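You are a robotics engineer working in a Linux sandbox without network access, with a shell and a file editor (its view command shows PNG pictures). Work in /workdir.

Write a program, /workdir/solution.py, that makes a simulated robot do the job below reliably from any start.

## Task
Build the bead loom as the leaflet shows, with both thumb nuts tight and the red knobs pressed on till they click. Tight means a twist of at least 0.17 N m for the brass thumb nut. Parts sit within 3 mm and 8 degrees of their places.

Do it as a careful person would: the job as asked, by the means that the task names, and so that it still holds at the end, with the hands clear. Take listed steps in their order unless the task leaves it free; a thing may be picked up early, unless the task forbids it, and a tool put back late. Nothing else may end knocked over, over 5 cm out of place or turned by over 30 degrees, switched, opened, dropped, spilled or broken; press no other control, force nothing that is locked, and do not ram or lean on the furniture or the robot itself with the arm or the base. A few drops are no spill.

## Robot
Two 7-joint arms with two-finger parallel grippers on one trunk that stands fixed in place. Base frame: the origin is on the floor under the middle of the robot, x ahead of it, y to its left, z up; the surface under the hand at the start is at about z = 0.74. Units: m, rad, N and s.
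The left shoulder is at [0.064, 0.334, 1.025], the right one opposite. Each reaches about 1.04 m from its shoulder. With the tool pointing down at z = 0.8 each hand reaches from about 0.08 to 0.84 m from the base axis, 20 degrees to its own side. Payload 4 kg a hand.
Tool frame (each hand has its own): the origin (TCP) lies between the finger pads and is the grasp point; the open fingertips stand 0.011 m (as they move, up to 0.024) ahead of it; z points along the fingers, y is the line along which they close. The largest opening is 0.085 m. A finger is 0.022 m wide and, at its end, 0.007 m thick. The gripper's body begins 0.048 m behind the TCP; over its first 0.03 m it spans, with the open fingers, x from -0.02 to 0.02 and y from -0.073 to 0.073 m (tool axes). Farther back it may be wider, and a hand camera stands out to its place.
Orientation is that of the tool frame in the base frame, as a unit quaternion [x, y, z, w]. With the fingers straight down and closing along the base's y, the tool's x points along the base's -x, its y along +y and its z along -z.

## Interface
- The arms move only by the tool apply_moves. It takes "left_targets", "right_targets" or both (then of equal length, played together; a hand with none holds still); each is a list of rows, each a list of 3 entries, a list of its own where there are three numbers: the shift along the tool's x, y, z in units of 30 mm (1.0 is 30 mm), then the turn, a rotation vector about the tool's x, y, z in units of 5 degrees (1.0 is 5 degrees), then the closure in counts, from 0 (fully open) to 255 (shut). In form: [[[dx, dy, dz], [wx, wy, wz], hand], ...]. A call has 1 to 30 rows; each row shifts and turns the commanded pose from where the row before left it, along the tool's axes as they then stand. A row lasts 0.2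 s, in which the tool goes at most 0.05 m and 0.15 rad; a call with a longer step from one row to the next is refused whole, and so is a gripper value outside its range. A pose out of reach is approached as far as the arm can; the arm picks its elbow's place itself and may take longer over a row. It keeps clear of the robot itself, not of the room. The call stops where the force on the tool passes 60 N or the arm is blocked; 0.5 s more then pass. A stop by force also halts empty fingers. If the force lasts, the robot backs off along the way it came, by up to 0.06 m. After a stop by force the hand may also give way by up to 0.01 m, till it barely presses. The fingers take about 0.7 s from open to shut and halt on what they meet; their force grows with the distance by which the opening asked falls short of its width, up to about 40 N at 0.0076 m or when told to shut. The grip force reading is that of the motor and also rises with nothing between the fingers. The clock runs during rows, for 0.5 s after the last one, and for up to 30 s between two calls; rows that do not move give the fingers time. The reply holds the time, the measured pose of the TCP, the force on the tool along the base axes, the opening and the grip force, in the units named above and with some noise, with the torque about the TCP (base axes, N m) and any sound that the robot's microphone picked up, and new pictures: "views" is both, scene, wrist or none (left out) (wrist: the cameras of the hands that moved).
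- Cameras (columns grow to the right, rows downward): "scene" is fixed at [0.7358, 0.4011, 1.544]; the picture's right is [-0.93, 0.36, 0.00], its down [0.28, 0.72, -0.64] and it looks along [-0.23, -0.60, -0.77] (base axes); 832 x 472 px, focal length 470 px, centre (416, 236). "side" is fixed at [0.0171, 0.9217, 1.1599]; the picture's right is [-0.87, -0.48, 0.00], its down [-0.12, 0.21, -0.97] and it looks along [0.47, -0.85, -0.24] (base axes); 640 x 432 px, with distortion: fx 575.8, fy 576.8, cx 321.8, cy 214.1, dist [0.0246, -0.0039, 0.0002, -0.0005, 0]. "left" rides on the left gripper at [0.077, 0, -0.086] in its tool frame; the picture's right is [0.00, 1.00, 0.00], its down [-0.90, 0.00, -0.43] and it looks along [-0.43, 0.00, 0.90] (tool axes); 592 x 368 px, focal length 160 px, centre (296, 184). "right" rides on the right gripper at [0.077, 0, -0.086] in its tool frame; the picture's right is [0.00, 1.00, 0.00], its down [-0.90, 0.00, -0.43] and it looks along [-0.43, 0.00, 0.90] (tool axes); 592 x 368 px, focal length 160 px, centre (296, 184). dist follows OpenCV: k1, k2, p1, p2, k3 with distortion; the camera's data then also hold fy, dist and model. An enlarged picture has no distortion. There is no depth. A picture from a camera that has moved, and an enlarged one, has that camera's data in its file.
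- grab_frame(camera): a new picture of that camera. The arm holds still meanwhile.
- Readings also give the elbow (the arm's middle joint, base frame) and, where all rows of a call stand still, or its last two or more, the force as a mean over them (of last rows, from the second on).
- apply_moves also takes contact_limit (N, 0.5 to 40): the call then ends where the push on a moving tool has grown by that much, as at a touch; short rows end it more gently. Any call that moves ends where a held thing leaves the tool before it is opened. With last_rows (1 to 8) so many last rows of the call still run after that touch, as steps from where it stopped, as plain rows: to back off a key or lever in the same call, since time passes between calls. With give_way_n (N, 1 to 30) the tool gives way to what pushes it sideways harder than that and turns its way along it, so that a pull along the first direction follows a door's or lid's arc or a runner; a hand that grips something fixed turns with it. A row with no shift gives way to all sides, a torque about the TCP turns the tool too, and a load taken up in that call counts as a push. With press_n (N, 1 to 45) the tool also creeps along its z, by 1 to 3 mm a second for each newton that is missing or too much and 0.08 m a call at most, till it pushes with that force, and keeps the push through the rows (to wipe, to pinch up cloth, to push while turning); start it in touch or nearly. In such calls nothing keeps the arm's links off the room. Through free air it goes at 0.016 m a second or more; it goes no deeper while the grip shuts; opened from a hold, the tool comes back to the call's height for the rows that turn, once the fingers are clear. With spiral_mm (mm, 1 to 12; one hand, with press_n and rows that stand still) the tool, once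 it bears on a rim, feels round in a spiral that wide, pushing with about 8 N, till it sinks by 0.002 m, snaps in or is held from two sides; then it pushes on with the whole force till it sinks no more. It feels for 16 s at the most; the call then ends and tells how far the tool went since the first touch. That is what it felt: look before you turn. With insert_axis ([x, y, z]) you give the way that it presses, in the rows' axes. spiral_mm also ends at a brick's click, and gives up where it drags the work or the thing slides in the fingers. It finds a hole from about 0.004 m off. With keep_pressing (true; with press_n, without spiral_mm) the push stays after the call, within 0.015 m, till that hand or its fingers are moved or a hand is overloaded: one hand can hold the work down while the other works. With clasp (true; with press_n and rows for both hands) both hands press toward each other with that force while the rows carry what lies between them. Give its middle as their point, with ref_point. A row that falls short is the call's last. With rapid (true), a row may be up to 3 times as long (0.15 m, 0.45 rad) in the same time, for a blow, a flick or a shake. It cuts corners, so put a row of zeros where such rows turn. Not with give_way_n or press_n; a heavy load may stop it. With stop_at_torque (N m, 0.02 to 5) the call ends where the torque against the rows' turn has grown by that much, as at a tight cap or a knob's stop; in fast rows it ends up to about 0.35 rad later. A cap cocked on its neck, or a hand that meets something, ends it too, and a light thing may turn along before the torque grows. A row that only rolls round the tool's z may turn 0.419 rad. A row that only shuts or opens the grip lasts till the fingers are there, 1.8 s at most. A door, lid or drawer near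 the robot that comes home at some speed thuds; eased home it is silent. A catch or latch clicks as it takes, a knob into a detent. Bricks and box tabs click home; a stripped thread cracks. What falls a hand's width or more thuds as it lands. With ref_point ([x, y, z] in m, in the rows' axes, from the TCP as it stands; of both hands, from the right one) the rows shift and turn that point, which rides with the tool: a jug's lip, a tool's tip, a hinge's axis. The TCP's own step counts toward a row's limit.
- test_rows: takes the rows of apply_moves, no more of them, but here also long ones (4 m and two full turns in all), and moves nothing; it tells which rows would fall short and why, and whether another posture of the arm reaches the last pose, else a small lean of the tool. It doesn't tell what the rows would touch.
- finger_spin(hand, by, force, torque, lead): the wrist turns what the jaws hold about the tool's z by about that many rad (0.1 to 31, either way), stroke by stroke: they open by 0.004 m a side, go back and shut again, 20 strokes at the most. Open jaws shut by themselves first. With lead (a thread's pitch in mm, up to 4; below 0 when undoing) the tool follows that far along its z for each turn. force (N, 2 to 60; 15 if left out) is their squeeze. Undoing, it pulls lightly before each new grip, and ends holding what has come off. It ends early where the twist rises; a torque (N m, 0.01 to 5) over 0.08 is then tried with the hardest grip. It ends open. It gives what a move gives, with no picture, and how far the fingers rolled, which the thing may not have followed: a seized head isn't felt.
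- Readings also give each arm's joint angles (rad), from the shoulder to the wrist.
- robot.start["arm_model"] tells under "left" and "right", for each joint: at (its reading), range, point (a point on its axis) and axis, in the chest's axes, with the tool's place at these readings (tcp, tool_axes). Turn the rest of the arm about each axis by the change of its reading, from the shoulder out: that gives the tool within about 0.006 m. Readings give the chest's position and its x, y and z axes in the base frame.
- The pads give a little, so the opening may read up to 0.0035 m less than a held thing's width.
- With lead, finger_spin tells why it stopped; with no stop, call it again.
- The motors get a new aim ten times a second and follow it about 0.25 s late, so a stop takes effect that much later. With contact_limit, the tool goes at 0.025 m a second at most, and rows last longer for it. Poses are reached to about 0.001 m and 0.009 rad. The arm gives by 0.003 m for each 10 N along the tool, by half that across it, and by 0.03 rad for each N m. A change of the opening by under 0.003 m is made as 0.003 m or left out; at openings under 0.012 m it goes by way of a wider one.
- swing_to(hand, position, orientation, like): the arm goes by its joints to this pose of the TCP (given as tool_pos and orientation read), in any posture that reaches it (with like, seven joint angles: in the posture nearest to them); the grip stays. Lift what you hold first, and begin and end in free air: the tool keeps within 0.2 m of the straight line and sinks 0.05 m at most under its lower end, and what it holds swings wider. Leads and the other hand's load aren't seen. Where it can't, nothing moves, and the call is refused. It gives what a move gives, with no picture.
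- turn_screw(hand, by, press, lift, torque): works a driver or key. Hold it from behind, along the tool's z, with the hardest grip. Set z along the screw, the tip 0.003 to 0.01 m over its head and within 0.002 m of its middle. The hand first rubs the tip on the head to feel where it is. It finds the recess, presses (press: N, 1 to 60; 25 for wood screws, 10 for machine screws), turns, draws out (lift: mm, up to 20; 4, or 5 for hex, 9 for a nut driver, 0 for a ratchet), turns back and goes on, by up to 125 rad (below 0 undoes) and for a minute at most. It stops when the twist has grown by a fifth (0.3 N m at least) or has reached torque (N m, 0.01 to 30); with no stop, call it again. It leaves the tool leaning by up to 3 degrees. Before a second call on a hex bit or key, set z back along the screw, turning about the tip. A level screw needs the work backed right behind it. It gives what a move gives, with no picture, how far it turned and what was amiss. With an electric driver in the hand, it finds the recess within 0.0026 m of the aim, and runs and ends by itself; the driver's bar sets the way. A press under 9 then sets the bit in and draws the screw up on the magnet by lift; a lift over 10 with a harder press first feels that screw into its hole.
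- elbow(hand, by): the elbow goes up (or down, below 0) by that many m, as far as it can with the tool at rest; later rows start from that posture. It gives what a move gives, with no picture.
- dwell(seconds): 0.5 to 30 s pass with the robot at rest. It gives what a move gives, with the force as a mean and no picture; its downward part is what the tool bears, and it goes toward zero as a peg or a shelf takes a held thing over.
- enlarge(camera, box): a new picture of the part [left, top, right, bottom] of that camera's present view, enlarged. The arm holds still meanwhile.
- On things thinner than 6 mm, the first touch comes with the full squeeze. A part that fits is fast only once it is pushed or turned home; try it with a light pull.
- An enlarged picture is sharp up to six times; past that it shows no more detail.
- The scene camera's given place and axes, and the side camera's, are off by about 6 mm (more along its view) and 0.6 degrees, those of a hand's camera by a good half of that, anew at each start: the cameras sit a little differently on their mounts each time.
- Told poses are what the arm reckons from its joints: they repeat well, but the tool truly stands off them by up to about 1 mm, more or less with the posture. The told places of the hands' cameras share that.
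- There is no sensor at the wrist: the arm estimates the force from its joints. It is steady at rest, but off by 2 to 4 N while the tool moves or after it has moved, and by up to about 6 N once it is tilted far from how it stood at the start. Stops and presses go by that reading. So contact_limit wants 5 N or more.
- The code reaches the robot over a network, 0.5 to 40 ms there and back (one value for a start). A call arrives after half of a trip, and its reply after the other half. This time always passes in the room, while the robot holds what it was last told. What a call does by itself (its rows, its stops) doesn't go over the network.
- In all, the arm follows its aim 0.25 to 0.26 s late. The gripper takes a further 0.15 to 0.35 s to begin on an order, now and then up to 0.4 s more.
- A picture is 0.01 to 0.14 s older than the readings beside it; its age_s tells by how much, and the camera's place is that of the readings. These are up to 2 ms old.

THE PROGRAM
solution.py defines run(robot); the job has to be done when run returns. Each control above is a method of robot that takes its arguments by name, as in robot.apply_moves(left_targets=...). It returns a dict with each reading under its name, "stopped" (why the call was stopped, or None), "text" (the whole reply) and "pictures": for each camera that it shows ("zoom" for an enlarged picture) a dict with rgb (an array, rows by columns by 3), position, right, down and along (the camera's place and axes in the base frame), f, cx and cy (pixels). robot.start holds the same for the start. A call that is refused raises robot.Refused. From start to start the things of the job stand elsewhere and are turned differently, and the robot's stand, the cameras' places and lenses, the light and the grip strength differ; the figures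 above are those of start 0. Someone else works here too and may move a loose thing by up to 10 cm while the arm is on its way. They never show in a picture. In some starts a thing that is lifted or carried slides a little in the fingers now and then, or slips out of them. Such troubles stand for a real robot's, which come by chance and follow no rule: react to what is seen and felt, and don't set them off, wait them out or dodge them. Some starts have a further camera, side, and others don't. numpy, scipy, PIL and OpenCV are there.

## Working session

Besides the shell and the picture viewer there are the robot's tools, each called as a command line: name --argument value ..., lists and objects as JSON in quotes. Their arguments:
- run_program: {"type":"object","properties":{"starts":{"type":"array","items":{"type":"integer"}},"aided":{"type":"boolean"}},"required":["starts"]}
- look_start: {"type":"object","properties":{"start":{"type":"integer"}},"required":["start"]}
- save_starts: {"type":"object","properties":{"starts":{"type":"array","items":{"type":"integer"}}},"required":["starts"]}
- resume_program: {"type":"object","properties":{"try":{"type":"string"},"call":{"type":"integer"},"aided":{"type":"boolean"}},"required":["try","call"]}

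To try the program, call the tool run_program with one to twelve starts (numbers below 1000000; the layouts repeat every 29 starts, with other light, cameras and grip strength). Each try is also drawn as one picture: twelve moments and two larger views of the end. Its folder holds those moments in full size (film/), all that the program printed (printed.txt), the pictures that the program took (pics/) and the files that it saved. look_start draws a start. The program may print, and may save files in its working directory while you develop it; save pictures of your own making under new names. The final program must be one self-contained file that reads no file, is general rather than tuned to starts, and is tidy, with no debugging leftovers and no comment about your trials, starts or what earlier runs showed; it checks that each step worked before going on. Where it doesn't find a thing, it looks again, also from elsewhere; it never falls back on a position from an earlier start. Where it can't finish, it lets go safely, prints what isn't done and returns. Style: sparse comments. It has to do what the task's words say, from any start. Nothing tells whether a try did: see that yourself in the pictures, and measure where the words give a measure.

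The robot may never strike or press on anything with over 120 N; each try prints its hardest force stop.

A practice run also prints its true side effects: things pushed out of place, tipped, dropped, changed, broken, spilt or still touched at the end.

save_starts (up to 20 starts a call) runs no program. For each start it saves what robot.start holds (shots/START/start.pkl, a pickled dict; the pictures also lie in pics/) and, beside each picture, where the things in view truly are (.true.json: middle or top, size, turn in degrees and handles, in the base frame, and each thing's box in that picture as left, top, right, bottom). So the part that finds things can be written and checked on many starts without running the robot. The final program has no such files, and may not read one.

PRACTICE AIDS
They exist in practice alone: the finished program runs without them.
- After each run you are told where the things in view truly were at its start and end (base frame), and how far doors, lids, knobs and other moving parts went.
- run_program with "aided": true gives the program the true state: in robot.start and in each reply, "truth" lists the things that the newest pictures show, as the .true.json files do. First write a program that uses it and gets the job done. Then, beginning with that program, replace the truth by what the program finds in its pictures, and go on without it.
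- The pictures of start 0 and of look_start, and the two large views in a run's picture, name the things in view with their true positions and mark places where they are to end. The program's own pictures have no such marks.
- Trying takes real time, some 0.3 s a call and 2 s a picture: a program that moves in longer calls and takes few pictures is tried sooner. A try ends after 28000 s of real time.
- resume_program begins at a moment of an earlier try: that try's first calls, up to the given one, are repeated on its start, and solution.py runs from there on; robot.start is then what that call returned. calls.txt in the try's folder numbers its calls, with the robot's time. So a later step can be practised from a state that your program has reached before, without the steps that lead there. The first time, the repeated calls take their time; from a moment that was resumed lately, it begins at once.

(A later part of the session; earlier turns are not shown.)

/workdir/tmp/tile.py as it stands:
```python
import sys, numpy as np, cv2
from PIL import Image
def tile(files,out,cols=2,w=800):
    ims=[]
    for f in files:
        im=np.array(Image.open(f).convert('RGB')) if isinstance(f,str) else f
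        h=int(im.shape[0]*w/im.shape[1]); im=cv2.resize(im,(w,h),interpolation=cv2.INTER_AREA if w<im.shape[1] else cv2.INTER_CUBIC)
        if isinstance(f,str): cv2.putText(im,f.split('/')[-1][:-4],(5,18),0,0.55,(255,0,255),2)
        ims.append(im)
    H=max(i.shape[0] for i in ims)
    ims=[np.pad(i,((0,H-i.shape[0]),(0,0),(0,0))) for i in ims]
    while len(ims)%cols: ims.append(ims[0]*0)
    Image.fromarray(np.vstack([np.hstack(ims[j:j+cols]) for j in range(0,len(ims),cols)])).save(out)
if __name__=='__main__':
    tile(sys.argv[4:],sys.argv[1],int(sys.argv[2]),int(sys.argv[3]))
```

```bash
cd /workdir && cat src/e_arm.py; cat dev/harness.py dev/t.py dev/r.py
```

```text
# ---------------------------------------------------------------- arms

OPEN = 0.0852


class Slipped(Trouble):
    """What the hand held has left it."""


def attitude(heading, lean=0.0, roll=0.0):
    """Fingers down with the camera toward heading; lean swings the fingers to the camera's side."""
    return turn(UP * heading) @ turn((roll, -lean, 0)) @ np.diag([1.0, -1, -1])


def tilt_and_heading(R):
    tilt = unit(np.cross(-UP, R[:3, 2])) * np.arccos(np.clip(-R[2, 2], -1, 1))
    return tilt, yaw_of(turn(-tilt) @ R[:3, :3])


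class Arm:
    def __init__(self, robot, side):
        self.robot, self.side = robot, side
        model = robot.start["arm_model"][side]
        joints = np.array(model["point"]) + robot.start["chest position"]
        self.shoulder = np.append(joints[0, :2], joints[1, 2])
        self.upper, self.fore = norm(joints[3] - joints[1]), norm(joints[5] - joints[3])
        self.reach, self.limits, self.cramped = self.upper + self.fore - 0.016, np.array([2.2, 1.95, 2.4]), False
        self.hand_length = norm(np.subtract(model["tcp"], model["point"][5]))
        self.roll_sign = np.sign(model["axis"][6][2])
        self.mount, self.calibrated = np.eye(4), False
        self.closure, self.load, self.clicks = 0, None, 0
        self.read(robot.start)
        self.aim, self.trail = self.pose, [self.pose]
        first = Shot(robot.start["pictures"][side], self)
        self.lens = first.f, first.centre, first.size
        self.camera = inv(self.pose) @ first.told
        self.white = np.full(3, 190.0)
        self.white = table_colour(first)

    def read(self, reply):
        def own(name):
            return reply[f"{self.side}_{name}"]

        self.pose = frame(own("tool_pos"), Rotation.from_quat(own("orientation")).as_matrix())
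        self.force, self.torque = np.array(own("wrist_force")), np.array(own("ft_torque"))
        self.width, self.joints = own("grip_width"), own("joint angles")
        self.stopped, self.text = reply["stopped"], reply["text"]

    @property
    def at(self):
        return self.pose[:3, 3]

    def bearing(self, p):
        return np.arctan2(p[1] - self.shoulder[1], p[0] - self.shoulder[0])

    def to_wrist(self, T):
        return T[:3, 3] - self.hand_length * T[:3, 2] - self.shoulder

    def stretch(self, T):
        return norm(self.to_wrist(T))

    def wrist(self, T):
        """How far the last three joints stand from their middles when the elbow is up."""
        out, far = unit(self.to_wrist(T)), self.stretch(T)
        up = unit(UP - out[2] * out)
        dip = np.arccos(np.clip((far ** 2 + self.fore ** 2 - self.upper ** 2) / (2 * far * self.fore), -1, 1))
        fore = np.cos(dip) * out - np.sin(dip) * up
        hinge = unit(np.cross(fore, T[:3, 2]))
        return np.arccos(np.clip([hinge @ np.cross(up, out), fore @ T[:3, 2], -hinge @ T[:3, 1]], -1, 1))

    def twist(self, T):
        return abs(wrap(tilt_and_heading(T)[1] - self.bearing(T[:3, 3])))

    def reaches(self, T):
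        return 0.25 < self.stretch(T) < self.reach and self.twist(T) < 2.4 and (self.wrist(T) < self.limits).all()

    def eased(self, T):
        """The pose, tipped as far as it takes to bring it into reach."""
        axis = unit(np.cross(T[:3, 3] - self.shoulder, UP))
        for angle in np.arange(0, 1, 0.01):
            tipped = frame(T[:3, 3], turn(axis * angle) @ T[:3, :3])
            if self.stretch(tipped) < self.reach + 0.003 and self.wrist(tipped)[1] < self.limits[1] + 0.02:
                break
        return tipped

    def line(self, start, goal, step=0.04):
        """Poses along a straight way; the wrist turns the way round that its joint allows."""
        (tilt0, head0), (tilt1, head1) = tilt_and_heading(start), tilt_and_heading(goal)
        p0, p1 = start[:3, 3], goal[:3, 3]
        wound = self.roll_sign * self.joints[6] if start is self.aim and self.twist(start) > 2.5 else 0
        twist0, twist1 = wound + wrap(head0 - self.bearing(p0) - wound), wrap(head1 - self.bearing(p1))
        if abs(wrap(twist1 - twist0)) < 0.3:
            twist1 = twist0 + wrap(twist1 - twist0)
        head0, head1 = self.bearing(p0) + twist0, self.bearing(p1) + twist1
        count = int(max(norm(p1 - p0) / step, np.hypot(head1 - head0, norm(tilt1 - tilt0)) / 0.135)) + 1
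        return [self.eased(frame(p0 + t * (p1 - p0),
                                 turn(tilt0 + t * (tilt1 - tilt0)) @ attitude(head0 + t * (head1 - head0))))
                for t in np.arange(1, count + 1) / count]

    def send(self, rows, **options):
        self.read(self.robot.apply_moves(**{f"{self.side}_targets": rows}, **options))
        self.clicks += any(line.startswith("heard") and ("snap" in line or "click" in line)
                           for line in self.text.splitlines())
        if "out of reach" in self.text:
            self.aim, self.cramped = self.pose, True
            self.reach, self.limits = self.reach - 0.003, self.limits - (0.1, 0.02, 0.05)
            raise Trouble("the arm fell short of a pose")
        if "the measured one" in self.text:
            self.aim = self.pose
        elif self.stopped or "press_n" in options:
            self.recall(0)
        if self.load and self.width < self.load.width - 0.005:
            raise Slipped(f"the {self.load.name} slipped out of the fingers")

    def recall(self, slack=1.1 * MM):
        """Corrects the record of the commanded pose where it has drifted from the measured one."""
        off = inv(self.aim) @ self.pose
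        self.aim = frame((self.pose if norm(off[:3, 3]) > slack else self.aim)[:3, 3],
                         (self.pose if norm(turn_of(off[:3, :3])) > 0.013 else self.aim)[:3, :3])

    def row(self, step):
        return [(step[:3] / 0.03).tolist(), (np.degrees(step[3:]) / 5).tolist(), self.closure]

    def follow(self, way, rest=0, **options):
        """Sends the poses as rows. False if something stopped the hand."""
        rows, aims, aim = [], [], self.aim
        for goal in way:
            gap = inv(aim) @ goal
            for left in range(int(max(norm(gap[:3, 3]) / 0.047, norm(turn_of(gap[:3, :3])) / 0.145)) + 1, 0, -1):
                gap = inv(aim) @ goal
                step = np.concatenate([(gap[:3, 3] / left).round(4), (turn_of(gap[:3, :3]) / left).round(3)])
                rows.append(self.row(step))
                aim = nudged(aim, step)
                aims.append(aim)
        rows += [self.row(np.zeros(6))] * rest
        aims += [aim] * rest
        self.trail = [self.aim] + aims
        for i in range(0, len(rows), 30):
            self.aim = aims[i:i + 30][-1]
            self.send(rows[i:i + 30], **options)
            if self.stopped:
                return False
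        return True

    def back_off(self):
        """Goes back a stretch along the last way."""
        reached = np.argmin([norm(aim - self.pose) for aim in self.trail])
        self.follow(self.trail[reached::-1][:12], 1)

    def go(self, goal, step=0.04, rest=0, **options):
        return self.follow(self.line(self.aim, goal, step), rest, **options)

    def lift(self, by, step=0.02, rest=0, **options):
        return self.go(shifted(self.aim, UP * by), step, rest, **options)

    def spin(self, angle, pace, rest=0, **options):
        """Rolls the tool about its z, clockwise when it points down."""
        count = int(abs(angle) / pace) + 1
        step = np.array([0, 0, 0, 0, 0, round(angle / count, 3)])
        self.trail = [nudged(self.aim, i * step) for i in range(count + 1)]
        self.aim = self.trail[-1]
        self.send([self.row(step)] * count + [self.row(0 * step)] * rest, **options)

    def press(self, newtons, most, until=lambda: False):
        """Pushes straight down with that force, if it meets something within most."""
        idle, start = self.force[2], self.at[2]
        for _ in range(25):
            missing = newtons - (self.force[2] - idle)
            if missing < 1 or until():
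                return True
            if start - self.at[2] > most or not self.lift(-np.clip(missing / 3000, MM, 0.004), 1.2 * MM, rest=1):
                break
        return False

    def raise_elbow(self):
        if abs(self.joints[2]) > 1:
            self.read(self.robot.elbow(hand=self.side, by=0.4))
            self.recall()

    def unwind(self):
        """Brings the arm into its usual posture: elbow up, fingers down, wrist not twisted."""
        ahead = self.bearing(self.at)
        goal = self.eased(frame(self.at, attitude(ahead)))
        self.cramped = False
        self.read(self.robot.swing_to(
            hand=self.side, position=self.at.tolist(), like=[self.roll_sign * ahead, 0.3, 0, 1.8, 0, 1, 0],
            orientation=Rotation.from_matrix(goal[:3, :3]).as_quat().tolist()))
        self.aim = self.pose

    def unload(self):
        self.follow([frame(self.at, self.aim[:3, :3])], 1)

    def jaws(self, width):
        self.closure = int(np.clip(round(255 * (1 - width / OPEN)), 0, 255))
        self.follow([], 2)

    def settle(self, goal, points, within=0.3 * MM):
        """Brings points that ride with the tool to where goal puts them. The aim moves in coarse steps,
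        so a few aims are tried and the best is kept."""
        tried, aim = [], goal
        self.recall()
        for attempt in range(9):
            self.go(aim, 0.02, rest=1)
            miss = carry(goal, points) - carry(self.pose, points)
            worst = norm(miss[:, :2], axis=1).max()
            if worst < within * (1 + 0.1 * attempt):
                return
            tried.append((worst, self.aim))
            dither = 0.1 * MM * attempt * np.array([np.cos(2.4 * attempt), np.sin(2.4 * attempt), 0])
            swing = turn_of(goal[:3, :3] @ self.pose[:3, :3].T)
            aim = frame(aim[:3, 3] + 0.8 * miss.mean(0) * (1, 1, 0) + dither,
                        turn(0.6 * swing * (np.abs(swing) > 0.006)) @ aim[:3, :3])
        self.go(min(tried, key=lambda t: t[0])[1], rest=1)

    def trace_pads(self):
        self.jaws(OPEN)
        shots = [self.look(carry(self.pose, face), 0.004) for face in Pads.FACES]
        for shot in shots:
            shot.clear[:] = 1
        pose = search(Pads(), self.pose, shots, sweep(span(3, 0.3), span(3, 0.3), span(3, 0.4)))
        pose, share, traces = fit(Pads(), pose, shots, (2, 2, 2, 10, 10, 10))
        return [trace.weeded(pose) for trace in traces if share > 0.85]

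    def glance(self):
        return Shot(self.robot.grab_frame(camera=self.side)["pictures"][self.side], self)

    def look(self, points, margin=0.012):
        """An enlarged picture round the points."""
        f, centre, size = self.lens
        P = carry(inv(self.pose @ self.camera @ self.mount), np.reshape(points, (-1, 3)))
        scale = f / np.maximum(P[:, 2:], 0.03)
        low, high = (centre + ((P[:, :2] - margin) * scale).min(0), centre + ((P[:, :2] + margin) * scale).max(0))
        low, high = np.clip(low, 0, size), np.clip(high, 0, size)
        half = size / 2 * np.clip(((high - low) / size).max(), 1 / 6, 0.9)
        middle = np.clip((low + high) / 2, half, size - half)
        box = np.concatenate([middle - half, middle + half]).round(1).tolist()
        return Shot(self.robot.enlarge(camera=self.side, box=box)["pictures"]["zoom"], self)




# ================= DEV HARNESS
import pickle, time, traceback, functools, sys
_FITS = []; _DROP = {}; _DROPS = collections.Counter(); _RNG = np.random.default_rng(); _B = [None]; _STACK = []
np.set_printoptions(suppress=True, linewidth=200, precision=2)
_LOG = open('log.txt', 'w'); _N = [0]; _D = [0]; _T0 = time.time(); _IND = [0]; _SUM = []; _LOST = [0]
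def log(*a):
    print(f'[{_N[0]}]' + ' ' * _IND[0], *a, file=_LOG, flush=True)
def ps(T):
    return f'{(T[:3,3]*1000).round(1)} yaw {np.degrees(yaw_of(T)):.1f} ax {(T[:2,2]*1000).round(0)}'
class _Rob:
    def __init__(s, r): s._r = r; s.start = r.start; s.Refused = r.Refused; s.truth = []
    def maybe_drop(s, kw):
        b = _B[0]; side = 'left' if 'left_targets' in kw else 'right'; arm = getattr(b, side); rows = kw[side + '_targets']
        if not arm.load: s.fuse = None; return
        if vars(s).get('fuse') is None:
            n = _DROPS[arm.load]; s.fuse = _RNG.choice([_RNG.integers(2, 8), _RNG.integers(5, 45), _RNG.integers(5, 45)]) if _RNG.random() < _DROP.get(arm.load.kind, 0) * 0.25 ** n else 1e9
        if len(kw) > 1 or 'slide_home' in _STACK: return
        s.fuse -= len(rows)
        if s.fuse >= 0: return
        k = max(1, len(rows) + s.fuse); s.fuse = 1e9; _DROPS[arm.load] += 1
        wide = int(255 * (1 - (arm.load.width + 0.008) / OPEN)); still = [[0, 0, 0], [0, 0, 0]]
        s._r.apply_moves(**{side + '_targets': (rows[:max(0, k - 3)] + [r[:2] + [wide] for r in rows[max(0, k - 3):k]] + [still + [wide]] * 3)[:30]})
        r = s._r.apply_moves(**{side + '_targets': [still + [255]] * 2}); _N[0] += 1
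        r['stopped'] = 'DROPPED; the commanded pose is now the measured one'; r['text'] += '\n' + r['stopped']
        return r
    def __getattr__(s, k):
        if k.startswith('_'): raise AttributeError(k)
        def f(**kw):
            _N[0] += 1
            r = s.maybe_drop(kw) if k == 'apply_moves' and _DROP else None
            r = r or getattr(s._r, k)(**kw)
            if r.get('truth'): s.truth = r['truth']; s.truths = (vars(s).get('truths', []) + [s.truth])[-4:]
            if k not in ('enlarge', 'grab_frame'):
                side = 'left' if 'left_targets' in kw else 'right'
                ex = [l for l in r['text'].split('\n') if not l.startswith(('left_', 'right_', 'chest', 'time')) and 'joints allow' not in l and 'stops so far' not in l]
                opt = {a: b for a, b in kw.items() if 'targets' not in a and 'axis' not in a}
                if (ex and k != 'elbow') or r['stopped']:
                    log('  >', k, opt, ex, 't', r.get('time'), r.get(side + '_tool_pos'), 'F', r.get(side + '_wrist_force'), 'T', r.get(side + '_ft_torque'), 'w', r.get(side + '_grip_width'))
            return r
        return f
def _pack(shots): return [dict(f=s.f, centre=s.centre, told=s.told, tool=s.tool, width=s.width, mount=s.arm.mount, white=s.arm.white, jpg=cv2.imencode('.jpg', s.rgb.astype(np.uint8), [1, 97, cv2.IMWRITE_JPEG_SAMPLING_FACTOR, cv2.IMWRITE_JPEG_SAMPLING_FACTOR_444])[1]) for s in shots]
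_si = Shot.__init__
def _shot_init(s, picture, arm):
    _si(s, picture, arm); s.width = arm.width
Shot.__init__ = _shot_init
_fit = fit
def fit(body, pose, shots, spread, screens=(), about=None, reaches=(6, 3, 2)):
    out = _fit(body, pose, shots, spread, screens, about, reaches)
    if sys._getframe(1).f_code.co_name == 'refine': return out
    _FITS.append(dict(n=_D[0], call=_N[0], kind=next((k for k, b in BODIES.items() if b is body), 'x'), start=pose, pose=out[0], share=out[1], by=sys._getframe(1).f_code.co_name,
                      shots=_pack(shots)))
    name = next((k for k, b in BODIES.items() if b is body), 'x')
    d = inv(pose) @ out[0]
    log('fit', name, f'#{_D[0]} share {out[1]:.2f} n', sum(len(t.P) for t in out[2]), ps(out[0]), 'd', d[:3, 3] * 1000, (turn_of(d[:3, :3]) * 1000).round(0))
    ims = []
    for s in shots:
        im = cv2.resize(s.rgb.astype(np.uint8), None, fx=2, fy=2, interpolation=cv2.INTER_CUBIC)
        for t in out[2]:
            if t.shot is s:
                for u, m, w in zip(s.project(carry(out[0], t.P)), t.miss(out[0]), t.weight):
                    cv2.circle(im, tuple(int(v) for v in (u + .5) * 2), 1, (0, 255, 0) if abs(m) < 1 and w > .45 else (255, 0, 255), -1)
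        ims.append(im)
    cv2.imwrite(f'dbg_{_D[0]:03d}_{name}_c{_N[0]}.jpg', np.vstack(ims)[..., ::-1], [1, 80]); _D[0] += 1
    return out
def _short(a):
    if isinstance(a, Thing): return a.kind + str((a.middle * 1000).round(0)) + ('' if a.pose[2, 2] > .999 else str(a.pose[:3, 2].round(2)))
    if isinstance(a, Arm): return a.side
    if isinstance(a, Survey) or (isinstance(a, list) and a and not isinstance(a[0], float)): return ''
    if isinstance(a, np.ndarray): return ps(a) if a.shape == (4, 4) else '..'
    if isinstance(a, (tuple, list)): return '(' + ','.join(_short(x) for x in a[:6]) + ')'
    if isinstance(a, float): return f'{a:.4g}'
    return str(a)[:30]
def _wrap(cls, name):
    f = getattr(cls, name)
    def g(self, *a, **k):
        name == 'best_way' or log(name, *[_short(x) for x in a]); _IND[0] += 1; _STACK.append(name)
        if cls is not Arm: _B[0] = self
        if name == 'find': _save(self, 'find')
        try:
            r = f(self, *a, **k)
        except Trouble as e:
            if not hasattr(e, 'seen'):
                e.seen = 1; _LOST[0] += name == 'find'; log('!!!', type(e).__name__, e); _SUM.append(f'{_N[0]}:{name}:{str(e)[:60]}')
            if _LOST[0] > 2: raise RuntimeError('abort')
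            raise
        finally: _IND[0] -= 1; _STACK.pop()
        if name == 'settle':
            log(' miss', ((carry(a[0], a[1]) - carry(self.pose, a[1])) * 1000).round(2).tolist(), 'rot', (turn_of(a[0][:3, :3] @ self.pose[:3, :3].T) * 1000).round(0), 'F', self.force)
        elif name in ('measure_held', 'pick') and self.busy.load:
            log(' in_hand', ps(self.busy.load.in_hand), 'w', self.busy.width)
        elif name == 'hold_loom':
            log(' left', self.left.joints, self.left.width, self.left.force)
        elif name == 'calibrate':
            log(' mount', self.right.mount[:3, 3] * 1000, turn_of(self.right.mount[:3, :3]) * 1000)
        elif name == 'look_around':
            cv2.imwrite(f'dbg_{_D[0]:03d}_around_c{_N[0]}.jpg', np.vstack([np.hstack([s.rgb.astype(np.uint8) for s in r.shots[i:i + 2]]) for i in (0, 2)])[..., ::-1], [1, 85]); _D[0] += 1
            _FITS.append(dict(n=_D[0], call=_N[0], kind='x', by='around', shots=_pack(r.shots)))
            log(' truth', *sorted({f"{t['name'].split()[1]}{[round(v * 1000) for v in t['centre']]}t{t.get('tilt', 0):.0f}" for ts in vars(self.robot).get('truths', []) for t in ts if norm(a[0][:2] - t['centre'][:2]) < a[1] and ' ' in t['name']}))
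        elif name in ('measure_loom', 'scan', 'leads'): pass
        elif r is not None: log(' ->', _short(r))
        if name == 'take_stock':
            for t in self.things: log('   ', t.kind, ps(t.pose))
        if name in ('prepare', 'put_on', 'step', 'fetch', 'take_in'): _save(self, name)
        return r
    setattr(cls, name, g)
def _save(b, name):
    th = b.things
    ix = lambda t: th.index(t) if t in th else None
    st = {k: v for k, v in vars(b).items() if not isinstance(v, (Arm, Thing)) and k not in ('things', 'robot') and not callable(v)}
    st['scenery'] = st['scenery'].astype(np.float16)
    import gzip
    pickle.dump(dict(st=st, things=[{k: (ix(v) if k == 'rack' else v) for k, v in vars(t).items() if k != 'body'} for t in th], loom=ix(b.loom), busy=b.busy.side,
        arms={a.side: {k: (ix(v) if k == 'load' else v) for k, v in vars(a).items() if k != 'robot'} for a in (b.left, b.right)}), gzip.open(f'state_{_N[0]:04d}_{name}.pkl', 'wb'))
def restore(robot, path):
    import gzip, glob
    path = sorted(glob.glob(path))[-1]
    d = pickle.load(gzip.open(path)); b = Builder.__new__(Builder); vars(b).update(d['st']); b.scenery = b.scenery.astype(np.float32); b.robot = robot
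    b.things = [Thing(t['kind'], t['pose']) for t in d['things']]
    for t, s in zip(b.things, d['things']):
        vars(t).update(s); t.rack = None if s['rack'] is None else b.things[s['rack']]
        t.width, t.height, t.grip = SIZES[t.kind]
    b.loom = b.things[d['loom']]
    for k, v in d['arms'].items():
        a = Arm.__new__(Arm); vars(a).update(v); a.robot = robot; setattr(b, k, a); a.load = None if a.load is None else b.things[a.load]
    b.busy = getattr(b, d['busy'])
    if not hasattr(b, 'clutter'):
        b.clutter, b.loom_held = np.zeros(GRID, bool), False
        for a in (b.left, b.right): a.limits, a.cramped = np.array([2.2, 1.95, 2.4]), False
    for a in (b.left, b.right): a.trail = vars(a).get('trail', [a.pose])
    if not hasattr(b, 'held_end'): b.held_end = 0
    _N[0] = int(path.split('state_')[1][:4])
    return b
for _n, _f in list((n, c) for c in Builder.__mro__[:-1] for n, f in vars(c).items() if callable(f) and not isinstance(f, staticmethod)):
    if _n not in ('__init__', 'loose', 'heights', 'screens', 'build', 'standoff', 'travel', 'note', 'top_side', 'persist', 'useful_grasp', 'grasps', 'free_spots', 'guesses', 'set_scenery', 'seated', 'in_place', 'supports', 'riders', 'relief', 'landings', 'undone', 'assemble', 'any_grasps', 'holds', 'ways_on', 'handiest', 'grip_nut', 'set_clutter', 'find_lost'): _wrap(_f, _n)
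_wrap(Arm, 'settle')
_run = run
def main(robot): _run(robot)
def run(robot):
    try: main(_Rob(robot))
    except Exception: log(traceback.format_exc()); print(traceback.format_exc().strip().split('\n')[-1][-100:])
    pickle.dump(_FITS, open('fits.pkl', 'wb'))
    print('real', round(time.time() - _T0), 's;', _SUM)
_DROP.update(spacer=.5, comb=.5, roller=.5, plain=.4, nut=.5, disc=.5, knob=.5)
_CASES = [('039_start0/state_0325_take_in', 7), ('039_start6/state_0114_find', 2), ('039_start22/state_0162_find', 2), ('039_start1/state_0252_find', 4)]
def main(robot):
    c, n = min(_CASES, key=lambda c: norm(restore(robot, f'/workdir/runs/{c[0]}.pkl').right.at - robot.start['right_tool_pos']))
    b = restore(robot, f'/workdir/runs/{c}.pkl'); STEPS[n:] = []
    if 'start22' in c: b.loose('spacer')[0].lost = True
    if 'start1/' in c: b.loose('plain')[0].pose[:2, 3] = (.668, -.179)
    b.assemble()
```

```bash
cd /workdir && cp -r src src_v6 && cat src/b_shot.py src/c_survey.py
```

```text
# ---------------------------------------------------------------- pictures

class Shot:
    """A hand camera's picture. The arm's mount correction applies to it at all times."""

    def __init__(self, picture, arm):
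        self.rgb = np.asarray(picture["rgb"], np.uint8)
        self.f = picture["f"]
        self.centre = np.array([picture["cx"], picture["cy"]]) - 0.5
        axes = np.array([picture[k] for k in ("right", "down", "along")]).T
        self.told = frame(picture["position"], Rotation.from_matrix(axes).as_matrix())
        self.arm, self.tool = arm, arm.pose
        self.size = np.array(self.rgb.shape[1::-1])
        self.smooth = cv2.GaussianBlur(self.rgb.astype(np.float32), (0, 0), 0.8)
        self.clear = self.past_fingers(arm, MM if arm.calibrated else 6 * MM)

    @property
    def pose(self):
        return self.told @ self.arm.mount

    @property
    def eye(self):
        return self.pose[:3, 3]

    def pixels(self, P):
        return P[..., :2] / np.maximum(P[..., 2:], 0.01) * self.f + self.centre

    def project(self, P):
        return self.pixels(carry(inv(self.pose), P))

    def on_level(self, uv, z):
        uv = (np.asarray(uv, float) - self.centre) / self.f
        ray = np.concatenate([uv, np.ones_like(uv[..., :1])], -1) @ self.pose[:3, :3].T
        return self.eye + ray * ((z - self.eye[2]) / ray[..., 2])[..., None]

    def level_map(self, z):
        """Homography from (x, y) on the level z to pixels."""
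        K = np.array([[self.f, 0, self.centre[0]], [0, self.f, self.centre[1]], [0, 0, 1]])
        return K @ inv(self.pose)[:3] @ np.array([[1, 0, 0], [0, 1, 0], [0, 0, z], [0, 0, 1]])

    def cover(self, corners):
        """1 where the picture shows the block with these corners, else 0."""
        hull = cv2.convexHull(self.project(corners).astype(np.int32))
        return cv2.fillConvexPoly(np.zeros(self.rgb.shape[:2], np.uint8), hull, 1)

    def past_fingers(self, arm, margin):
        blocks = [block + margin * np.sign(block - block.mean(0)) for block in hand_blocks(arm.width)[:9]]
        return 1 - np.max([self.cover(carry(arm.pose, block)) for block in blocks], 0)

    def past_load(self):
        load = self.arm.load
        if load:
            self.clear &= 1 - self.cover(load.corners(self.tool @ load.in_hand))
        return self

    def shows(self, uv, border=3):
        inside = ((uv > border) & (uv < self.size - 1 - border)).all(-1)
        at = np.clip(np.rint(uv), 0, self.size - 1).astype(int)
        return inside & (self.clear[at[..., 1], at[..., 0]] > 0)

    def colours(self, uv):
        at = [uv[..., 1], uv[..., 0]]
        return np.stack([ndimage.map_coordinates(self.smooth[..., k], at, order=1, mode="nearest")
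                         for k in range(3)], -1)


def ramp(v, zero, one):
    return np.clip((v - zero) / (one - zero), 0, 1)


def likeness(rgb, white, material):
    """0 to 1: how much a colour looks like the material, given the table's colour."""
    c = np.log((rgb + 4) / (white + 4))
    warm, yellow, light = c[..., 0] - c[..., 1], c[..., 1] - c[..., 2], c[..., 0]
    tint = np.hypot(warm, yellow)
    if material == "table":
        return ramp(tint, 0.13, 0.07) * ramp(light, -0.6, -0.35)
    if material == "black":
        return ramp(tint, 0.22, 0.12) * ramp(light, -0.35, -0.65)
    if material == "steel":
        return ramp(tint, 0.2, 0.1)
    if material == "red":
        return ramp(warm - yellow, 0.15, 0.4)
    brass = ramp(yellow - warm, 0.2, 0.36)
    if material == "brass":
        return np.maximum(brass, ramp(light + 0.5 * yellow, 0.05, 0.15) * ramp(warm, 0.06, 0.03))
    wood = ramp(yellow, 0.08, 0.18) * ramp(warm - yellow, 0.15, 0.03) * ramp(warm, -0.02, 0.04) * (1 - brass)
    if material == "wood":
        return wood
    dark = ramp(warm - 0.2 * light, 0.22, 0.3)
    return wood * (dark if material == "oak" else 1 - dark)


# ---------------------------------------------------------------- the table from above

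CELL = 2.5 * MM
CORNER = np.array([0.15, -0.9])
GRID = (380, 520)
GRID_MAP = np.array([[0, CELL, CORNER[0]], [CELL, 0, CORNER[1]], [0, 0, 1]])
GRID_XY = CORNER + CELL * np.stack(np.indices(GRID), -1)


def cell(P):
    ij = np.clip(np.rint((np.asarray(P)[..., :2] - CORNER) / CELL), 0, np.array(GRID) - 1).astype(int)
    return ij[..., 0], ij[..., 1]


def box_distance(xy, centre, yaw, length, width):
    local = (xy - centre[:2]) @ turn(UP * yaw)[:2, :2]
    out = np.abs(local) - (length / 2, width / 2)
    return norm(np.maximum(out, 0), axis=-1) + np.minimum(out.max(-1), 0)


def table_colour(shot):
    spots = np.concatenate([GRID_XY[70:240:4, 60:420:4], np.full((43, 90, 1), TABLE)], -1)
    uv = shot.project(spots.reshape(-1, 3))
    uv = uv[shot.shows(uv)]
    return np.median(shot.colours(uv), 0) if len(uv) > 200 else shot.arm.white


def backdrop(shot, white):
    """The table's colour as it varies over the picture."""
    weight = (likeness(shot.smooth, white, "table") * shot.clear)[..., None]
    mean = cv2.blur(np.dstack([shot.smooth * weight, weight]), (int(0.3 * shot.f),) * 2)
    return (mean[..., :3] + 0.02 * white) / (mean[..., 3:] + 0.02)


def peaks(score, least, apart):
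    score, found = score.copy(), []
    while score.max() > least and len(found) < 8:
        at = np.unravel_index(score.argmax(), score.shape)
        found.append((float(score[at]), at))
        score[norm(GRID_XY - GRID_XY[at], axis=-1) < apart] = -9
    return found


def layer(share, counts):
    return (255 * np.dstack([share * counts, counts])).astype(np.uint8)


class Survey:
    """Pictures of the table, merged on a grid. What lies in the cluttered cells counts less."""

    def __init__(self, shots, clutter, white=None):
        self.shots, self.interest = shots, 1 - np.float32(0.6) * clutter
        self.whites = [table_colour(s) if white is None else white for s in shots]
        self.kept = {}

    def layers(self, material):
        """For each picture: how much each pixel looks like the material, and whether it counts."""
        if material not in self.kept:
            self.kept[material] = [layer(likeness(s.smooth, backdrop(s, white), material), s.clear)
                                   for s, white in zip(self.shots, self.whites)]
        return self.kept[material]

    def mark_strays(self, things):
        """Adds the material "stray": whatever is neither the table nor one of these things."""
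        self.kept["stray"] = []
        for shot, table in zip(self.shots, self.layers("table")):
            usual, clear = table[..., 0] / 255, shot.clear
            tone = np.log((shot.smooth[..., 0] + 4) / (shot.smooth[..., 2] + 4))
            for thing in things:
                cover = shot.cover(thing.corners()) > 0
                if thing.body.slabs and cover.any():
                    usual[cover] = ramp(np.abs(tone[cover] - np.median(tone[cover])), 0.16, 0.06)
                else:
                    clear = clear * ~cover
            self.kept["stray"].append(layer(1 - usual, clear))

    def mosaic(self, material, height):
        total = np.zeros(GRID + (2,))
        for shot, shares in zip(self.shots, self.layers(material)):
            seen = cv2.warpPerspective(shares, shot.level_map(TABLE + height) @ GRID_MAP, GRID[::-1],
                                       flags=cv2.INTER_LINEAR | cv2.WARP_INVERSE_MAP)
            drop = shot.eye[2] - TABLE - height
            away = GRID_XY - shot.eye[:2]
            ahead = away @ shot.pose[:2, 2] - drop * shot.pose[2, 2] > 0.02
            total += seen * (ahead / (1 + (away ** 2).sum(-1) / drop ** 2) ** 3)[..., None]
        return (total[..., 0] / (total[..., 1] + 0.5)).astype(np.float32)

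    def match(self, inside, around, distance):
        core, rim = (np.float32(mask / mask.sum()) for mask in (distance < -MM, np.abs(distance - 9 * MM) < 3 * MM))
        return (self.interest * cv2.filter2D(inside, -1, core, borderType=cv2.BORDER_CONSTANT)
                * cv2.filter2D(around, -1, rim))

    def rounds(self, material, radius, height, floor=0.0, bare=1.0):
        """Round things: (score, pose), best first. bare is the weight given to bare table about them."""
        patch = CELL * (np.stack(np.indices((31, 31)), -1) - 15)
        inside = self.mosaic(material, floor + 0.7 * height)
        around = (1 - bare + bare * self.mosaic("table", 0.5 * height)) * (1 - inside)
        score = self.match(inside, around, norm(patch, axis=-1) - radius)
        return [(s, flat(*GRID_XY[at], TABLE + floor)) for s, at in peaks(score, 0.15, 0.02)]

    def bars(self, material, length, width, height, least=0.35):
        """Oblong things: (score, pose), best first."""
        inside = self.mosaic(material, height)
        half = int((length / 2 + 0.02) / CELL)
        patch = CELL * (np.stack(np.indices((2 * half + 1,) * 2), -1) - half)
        best, yaws = np.zeros(GRID), np.zeros(GRID)
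        for yaw in np.arange(0, np.pi, 0.009 / length):
            score = self.match(inside, 1 - inside, box_distance(patch, np.zeros(2), yaw, length, width))
            yaws[score > best], best = yaw, np.maximum(best, score)
        return [(s, flat(*GRID_XY[at], TABLE, yaws[at])) for s, at in peaks(best, least, 0.3 * length)]

    def refine(self, thing, screens=(), askew=False):
        """(merit, pose): the thing's rough pose made exact, and how well the nearest pictures bear it out."""
        def trial(first):
            pose = thing.pose
            for steps in [first] + stages[1:]:
                pose = search(thing.body, pose, shots, steps, screens, pose @ inv(thing.pose) @ about)
            pose, _, traces = fit(thing.body, pose, shots, spread, screens, about, reaches)
            if not traces:
                return 0.0, pose
            colour = np.concatenate([t.fitting(t.shot.colours(t.uv - 2.5 * t.normal)) for t in traces]).mean()
            return firmness(pose, traces) * min(1, sum(t.in_view for t in traces) / 2.4) * min(1, 0.4 + colour), pose

        shots, about = sorted(self.shots, key=lambda shot: norm(shot.eye - thing.middle))[:4], thing.level_frame()
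        if thing.length > 0.05:
            lifts, dips = (np.arange(-8, 13, 4), span(27, 9) / thing.length) if askew else ((0,), (0,))
            stages = [sweep(y=span(10, 1), z=lifts, pitch=dips, yaw=span(14, 2) / thing.length), sweep(span(30, 1))]
        elif thing.height > 0.05 and askew:
            about, stages = thing.pose, [sweep(z=(0, 3, 6), roll=span(300, 20), pitch=span(300, 20))]
        else:
            stages = [sweep(span(8, 1), span(8, 1), (0, 3, 6) if askew else (0,))]
        if askew and thing.body.slabs:
            stages.append(sweep(y=span(4, 1), z=span(6, 2), roll=span(360, 40)))
        spread, reaches = (ASKEW, (5, 3, 2)) if askew else ((5, 5, 0.5, 0.3, 0.3, 30), (3, 2))
        strips = np.array_split(stages[0], 4 if thing.lying and thing.length > 0.05 else 1)
        return max(map(trial, strips), key=lambda t: t[0])

    def heights(self):
        """Height of whatever stands on the table, by matching each picture with its neighbours."""
        top = min(s.eye[2] for s in self.shots)
        levels = top - 1 / np.linspace(1 / (top - TABLE + 0.02), 1 / (top - TABLE - 0.22), 80)
        grey = [np.log(s.smooth.mean(2) + 30) for s in self.shots]
        detail = [g - cv2.GaussianBlur(g, (0, 0), 3) for g in grey]
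        clear = [cv2.erode(s.clear, np.ones((13, 13), np.uint8)) for s in self.shots]
        detail = [d * c for d, c in zip(detail, clear)]
        clouds = []
        for i, shot in enumerate(self.shots):
            power = cv2.blur(detail[i] ** 2, (9, 9))
            on_table = shot.on_level(np.stack(np.indices(power.shape)[::-1], -1), TABLE)[..., 0] > 0.3
            at = np.nonzero((power > 0.012 ** 2) & (np.abs(detail[i]) > 0.015) & on_table)
            agree = []
            for z in levels:
                both = []
                for j in range(max(0, i - 2), min(len(self.shots), i + 3)):
                    if j != i:
                        other = cv2.warpPerspective(
                            detail[j], self.shots[j].level_map(z) @ inv(shot.level_map(z)), tuple(shot.size),
                            flags=cv2.INTER_LINEAR | cv2.WARP_INVERSE_MAP)
                        both.append(2 * cv2.blur(other * detail[i], (9, 9))[at]
                                    / (power[at] + cv2.blur(other ** 2, (9, 9))[at]))
                agree.append(np.sort(both, 0)[-2:].mean(0))
            agree = np.array(agree)
            best = agree.argmax(0)
            rival = np.where(np.abs(np.arange(len(levels))[:, None] - best) > 5, agree, -1).max(0)
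            sure = (agree.max(0) > 0.72) & (agree.max(0) > rival + 0.1)
            clouds.append(shot.on_level(np.stack(at[::-1], -1)[sure], levels[best[sure]]))
        heights = np.zeros(GRID, np.float32)
        trees = [cKDTree(cloud) for cloud in clouds]
        for cloud in clouds:
            cloud = cloud[cloud[:, 2] > TABLE + 0.008]
            support = sum(np.minimum(t.query_ball_point(cloud, 0.008, return_length=True), 3) for t in trees)
            cloud = cloud[support >= 8]
            np.maximum.at(heights, cell(cloud), cloud[:, 2] - TABLE)
        return heights
```

```bash
cd /workdir && ls runs/043_start65 | grep -E "state|c04[5-9]" | tail -20; grep -n "" runs/043_start65/log.txt | sed -n '/\[464\]/,+14p' | head -40 | cut -c1-220; ls runs/043_start63 | grep -E "state" | tail -12; tail -30 runs/043_start63/log.txt | cut -c1-200
```

```text
state_0293_fetch.pkl
state_0310_put_on.pkl
state_0310_step.pkl
state_0320_fetch.pkl
state_0374_put_on.pkl
state_0374_step.pkl
state_0384_fetch.pkl
state_0409_put_on.pkl
state_0409_step.pkl
state_0424_take_in.pkl
state_0425_find.pkl
state_0455_fetch.pkl
state_0463_take_in.pkl
state_0464_find.pkl
state_0542_take_in.pkl
state_0543_find.pkl
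state_0612_take_in.pkl
state_0613_find.pkl
state_0652_take_in.pkl
state_0657_find.pkl
872:[464] find plain[ 434. -238.  898.] 0.03
873:[464]  look_around .. 0.17
874:[472]   truth comb[425, -148, 792]t0 comb[522, -260, 792]t0 loom[435, -233, 769]t106 loom[463, -213, 801]t0 roller[389, -134, 804]t0 roller[531, -300, 804]t0 spacer[430, -192, 792]t0 spacer[479, -250, 792]t0
875:[472]  identify  plain[ 434. -238.  898.]
876:[472]   leads  plain[ 434. -238.  898.]
877:[472]     fit plain #465 share 0.11 n 953 [ 491.4 -250.2  739.5] yaw 110.5 ax [ 0. -0.] d [ 0.34  0.39 -0.51] [ 0. -0.  5.]
878:[472]     fit plain #466 share 0.17 n 1347 [ 511.2 -289.4  740.3] yaw -69.7 ax [-0.  0.] d [-0.03 -0.38  0.28] [-0. -0.  2.]
879:[472]     fit plain #467 share 0.14 n 1007 [ 495.7 -251.2  729.8] yaw 111.0 ax [-408. -117.] d [-0.4  -0.62  1.22] [-79. -31.   2.]
880:[472]     fit plain #468 share 0.20 n 650 [ 510.4 -296.1  729.6] yaw -69.0 ax [385. 156.] d [ 0.76 -2.16  1.96] [-67.  19.  24.]
881:[472]     -> (0.1529,plain[ 511. -289.  746.])
882:[472]     fit plain #469 share 0.19 n 587 [ 431.5 -180.1  739.7] yaw 135.2 ax [-0.  0.] d [-2.29  0.07 -0.32] [-0.  0. -9.]
883:[472]     fit plain #470 share 0.22 n 590 [ 430.  -179.2  739.3] yaw -44.5 ax [-0.  0.] d [ 0.57 -0.41 -0.68] [ 0. -0. -3.]
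884:[472]     fit plain #471 share 0.22 n 1172 [ 426.1 -181.7  742.2] yaw 135.5 ax [239. 339.] d [-0.39  1.03  0.41] [ 65. -29.   8.]
885:[472]     fit plain #472 share 0.22 n 1116 [ 419.4 -175.5  733.6] yaw -44.5 ax [ -9. 176.] d [-0.14 -0.15 -2.51] [ -3. -27.  -6.]
886:[472]     -> (0.04681,plain[ 430. -179.  745.])
state_0889_find.pkl
state_0905_take_in.pkl
state_0906_find.pkl
state_0922_take_in.pkl
state_0923_find.pkl
state_0939_take_in.pkl
state_0940_find.pkl
state_0956_take_in.pkl
state_0957_find.pkl
state_0973_take_in.pkl
state_0974_find.pkl
state_0990_take_in.pkl
[990]    fit disc #1569 share 0.79 n 364 [ 760.7 -392.1  740. ] yaw 0.1 ax [-0. -0.] d [-0.14  0.02  0.42] [ 0. -0.  2.]
[990]    fit disc #1570 share 0.80 n 364 [ 760.7 -392.1  740.1] yaw -0.6 ax [-0. -0.] d [ 0.24  0.37 -0.18] [  0.  -0. -10.]
[990]    fit disc #1571 share 0.80 n 364 [ 760.7 -392.1  749.1] yaw -0.6 ax [0. 0.] d [ 0.24 -0.37  0.18] [ 0.  0. 10.]
[990]    fit disc #1572 share 0.29 n 416 [ 764.9 -394.2  756.1] yaw 76.9 ax [1000.   13.] d [ 0.18  0.35 -0.15] [-13.  -0.   0.]
[990]    fit disc #1573 share 0.30 n 416 [ 767.3 -395.8  756.1] yaw 17.2 ax [954. 299.] d [ 0.14 -0.41  0.31] [-44.  -0.   0.]
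[990]    fit disc #1574 share 0.32 n 416 [ 765.6 -391.4  756.1] yaw -150.9 ax [867. 498.] d [ 0.14  0.43 -0.21] [-1.  0.  0.]
[990]    fit disc #1575 share 0.24 n 416 [ 758.3 -395.8  756.3] yaw -133.6 ax [692. 722.] d [0.01 0.61 0.16] [-26.   0.  -0.]
[990]    fit disc #1576 share 0.24 n 416 [ 757.8 -403.3  755.3] yaw -122.4 ax [510. 860.] d [ 0.94  0.62 -0.23] [4. 0. 0.]
[990]    fit disc #1577 share 0.33 n 416 [ 758.3 -403.2  756.2] yaw -101.8 ax [187. 982.] d [0.08 0.23 0.1 ] [-83.   0.  -0.]
[990]    fit disc #1578 share 0.30 n 416 [ 760.4 -404.3  755.2] yaw -87.1 ax [  16. 1000.] d [ 1.11 -0.02 -0.28] [ 6.  0. -0.]
[990]    fit disc #1579 share 0.30 n 416 [ 766.9 -404.2  755.8] yaw -82.8 ax [-247.  969.] d [ 0.49 -0.4   0.07] [0. 0. 0.]
[990]    fit disc #1580 share 0.32 n 416 [ 767.7 -403.2  756.7] yaw 122.5 ax [-516.  856.] d [-0.39 -0.29 -0.4 ] [-33.  -0.   0.]
[990]    fit disc #1581 share 0.23 n 416 [ 769.2 -402.4  755.9] yaw 111.6 ax [-687.  726.] d [ 0.38  0.06 -0.28] [11. -0. -0.]
[990]    fit disc #1582 share 0.31 n 416 [ 772.  -400.4  756.7] yaw 149.7 ax [-829.  560.] d [-0.43 -0.1   0.24] [53. -0.  0.]
[990]    fit disc #1583 share 0.28 n 416 [ 773.1 -398.   755.4] yaw 159.0 ax [-956.  294.] d [ 0.88  0.34 -0.26] [17. -0. -0.]
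[990]    fit disc #1584 share 0.31 n 416 [ 773.2 -392.5  755.6] yaw -1.6 ax [-999.   50.] d [ 0.69 -0.21 -0.25] [29.  0. -0.]
[990]    -> (0.7507,disc[ 761. -392.  745.])
[990]   right_way_round  disc[ 761. -392.  745.] 
[990]    -> disc[ 761. -392.  745.]
[990]   -> True
[990] step disc 1
[990]  put_on disc 1
[990]   fetch disc
[990]    ferry disc[ 761. -392.  745.] ()
[990]     -> False
[990]    !!! Lost the ratchet disc cannot be picked up
[990] take_in the ratchet disc cannot be pic
[990] finish
[990]  get_clear None
[991]  park right
```

```bash
cd /workdir && ls runs/043_start63 | grep around | tail -3; ls runs/043_start65 | grep around | sed -n 1,30p; cat tmp/st.py tmp/ed.py tmp/load.py; cat tmp/ar.py | head -40
```

```text
dbg_732_around_c880.jpg
dbg_862_around_c888.jpg
dbg_879_around_c897.jpg
dbg_037_around_c77.jpg
dbg_094_around_c85.jpg
dbg_121_around_c141.jpg
dbg_176_around_c149.jpg
dbg_195_around_c173.jpg
dbg_236_around_c181.jpg
dbg_247_around_c204.jpg
dbg_294_around_c212.jpg
dbg_311_around_c242.jpg
dbg_377_around_c250.jpg
dbg_418_around_c433.jpg
dbg_453_around_c441.jpg
dbg_464_around_c472.jpg
dbg_481_around_c480.jpg
dbg_488_around_c488.jpg
dbg_527_around_c525.jpg
dbg_534_around_c533.jpg
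dbg_541_around_c542.jpg
dbg_548_around_c551.jpg
dbg_565_around_c559.jpg
dbg_604_around_c596.jpg
dbg_611_around_c604.jpg
dbg_618_around_c612.jpg
dbg_625_around_c621.jpg
dbg_646_around_c629.jpg
dbg_653_around_c638.jpg
dbg_660_around_c649.jpg
dbg_667_around_c665.jpg
dbg_692_around_c673.jpg
dbg_699_around_c681.jpg
exec(open('/workdir/tmp/load.py').read())
import gzip
_h=open('/workdir/dev/harness.py').read()
_N=[0]
exec(_h[_h.index('def restore'):_h.index('for _n, _f in list')])
exec(_h[_h.index('def ps'):_h.index('class _Rob')])
def edit(p,*pairs):
    p='/workdir/'+p; s=open(p).read()
    for a,b in pairs:
        assert s.count(a)==1,(p,a,s.count(a)); s=s.replace(a,b)
    open(p,'w').write(s)
def between(p,a,b,new):
    p='/workdir/'+p; s=open(p).read(); i=s.index(a); j=s.index(b,i+1) if b else len(s)
    open(p,'w').write(s[:i]+new+s[j:])
import glob,pickle,sys,time
sys.path.append('/workdir/tmp')
from tile import tile
for f in sorted(glob.glob('/workdir/src/[a-y]_*.py')): exec(compile(open(f).read(),f,'exec'))
np.set_printoptions(suppress=True,linewidth=200,precision=3)
class FA:
    def __init__(s): s.mount=np.eye(4);s.calibrated=False;s.width=0.0852;s.white=np.ones(3)
def loadsv(f):
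    V,T,C=pickle.load(open(f,'rb'));a=FA();S=[];Z=[]
    for p,R,q,c in V: a.pose=frame(p,R);S.append(Shot(c,a))
    for p,R,q,c,zs in C: a.pose=frame(p,R);Z.append([Shot(z,a) for z in zs])
    return a,S,T,Z
import json
def runshots(run, kind='right', first=1, count=14):
    st=pickle.load(open('/workdir/shots/0/start.pkl','rb')); p=st['pictures']['right']
    a=FA(); a.pose=frame(st['right_tool_pos'],Rotation.from_quat(st['right_orientation']).as_matrix()); a.white=np.full(3,190.)
    cam=inv(a.pose)@Shot(p,a).told; S=[]
    for f in sorted(glob.glob(f'/workdir/runs/{run}/pics/*_{kind}.json'),key=lambda f:int(f.split('/')[-1].split('_')[0]))[first:first+count]:
        c=json.load(open(f)); c['rgb']=cv2.imread(f[:-4]+'png')[...,::-1]
        a.pose=Shot(c,a).told@inv(cam); S.append(Shot(c,a))
    return a,S
def fitshots(rec):
    S=[]
    for d in rec['shots']:
        a=FA(); a.mount,a.white,a.width,a.pose,a.calibrated=d['mount'],d['white'],d['width'],d['tool'],True
        T=d['told']; S.append(Shot(dict(rgb=cv2.imdecode(d['jpg'],1),f=d['f'],cx=d['centre'][0]+.5,cy=d['centre'][1]+.5,position=T[:3,3],right=T[:3,0],down=T[:3,1],along=T[:3,2]),a))
    return S
exec(open('/workdir/tmp/st.py').read())
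def draw(shots, items, out='tmp/o.jpg', z=1.5):
    ims=[]
    for s in shots:
        im=cv2.resize(s.rgb,None,fx=z,fy=z,interpolation=cv2.INTER_CUBIC)
        for body,pose,screens in items:
            t=Trace(s,body,pose,screens)
            if len(t.P)>8:
                t.snap(2)
                for u,f in zip(t.uv,t.found(pose)): cv2.circle(im,tuple(int(v) for v in (u+.5)*z),1,(0,255,0) if f>.5 else (255,0,255),-1)
        ims.append(im)
    cv2.imwrite(out,np.vstack([np.hstack(ims[:2]),np.hstack(ims[2:4])])[...,::-1])
def around(run,call,b):
    rec=next(f for f in pickle.load(open(f'/workdir/runs/{run}/fits.pkl','rb')) if f['by']=='around' and f['call']==call)
    S=fitshots(rec); return Survey(S,b.clutter,S[0].arm.white)
```

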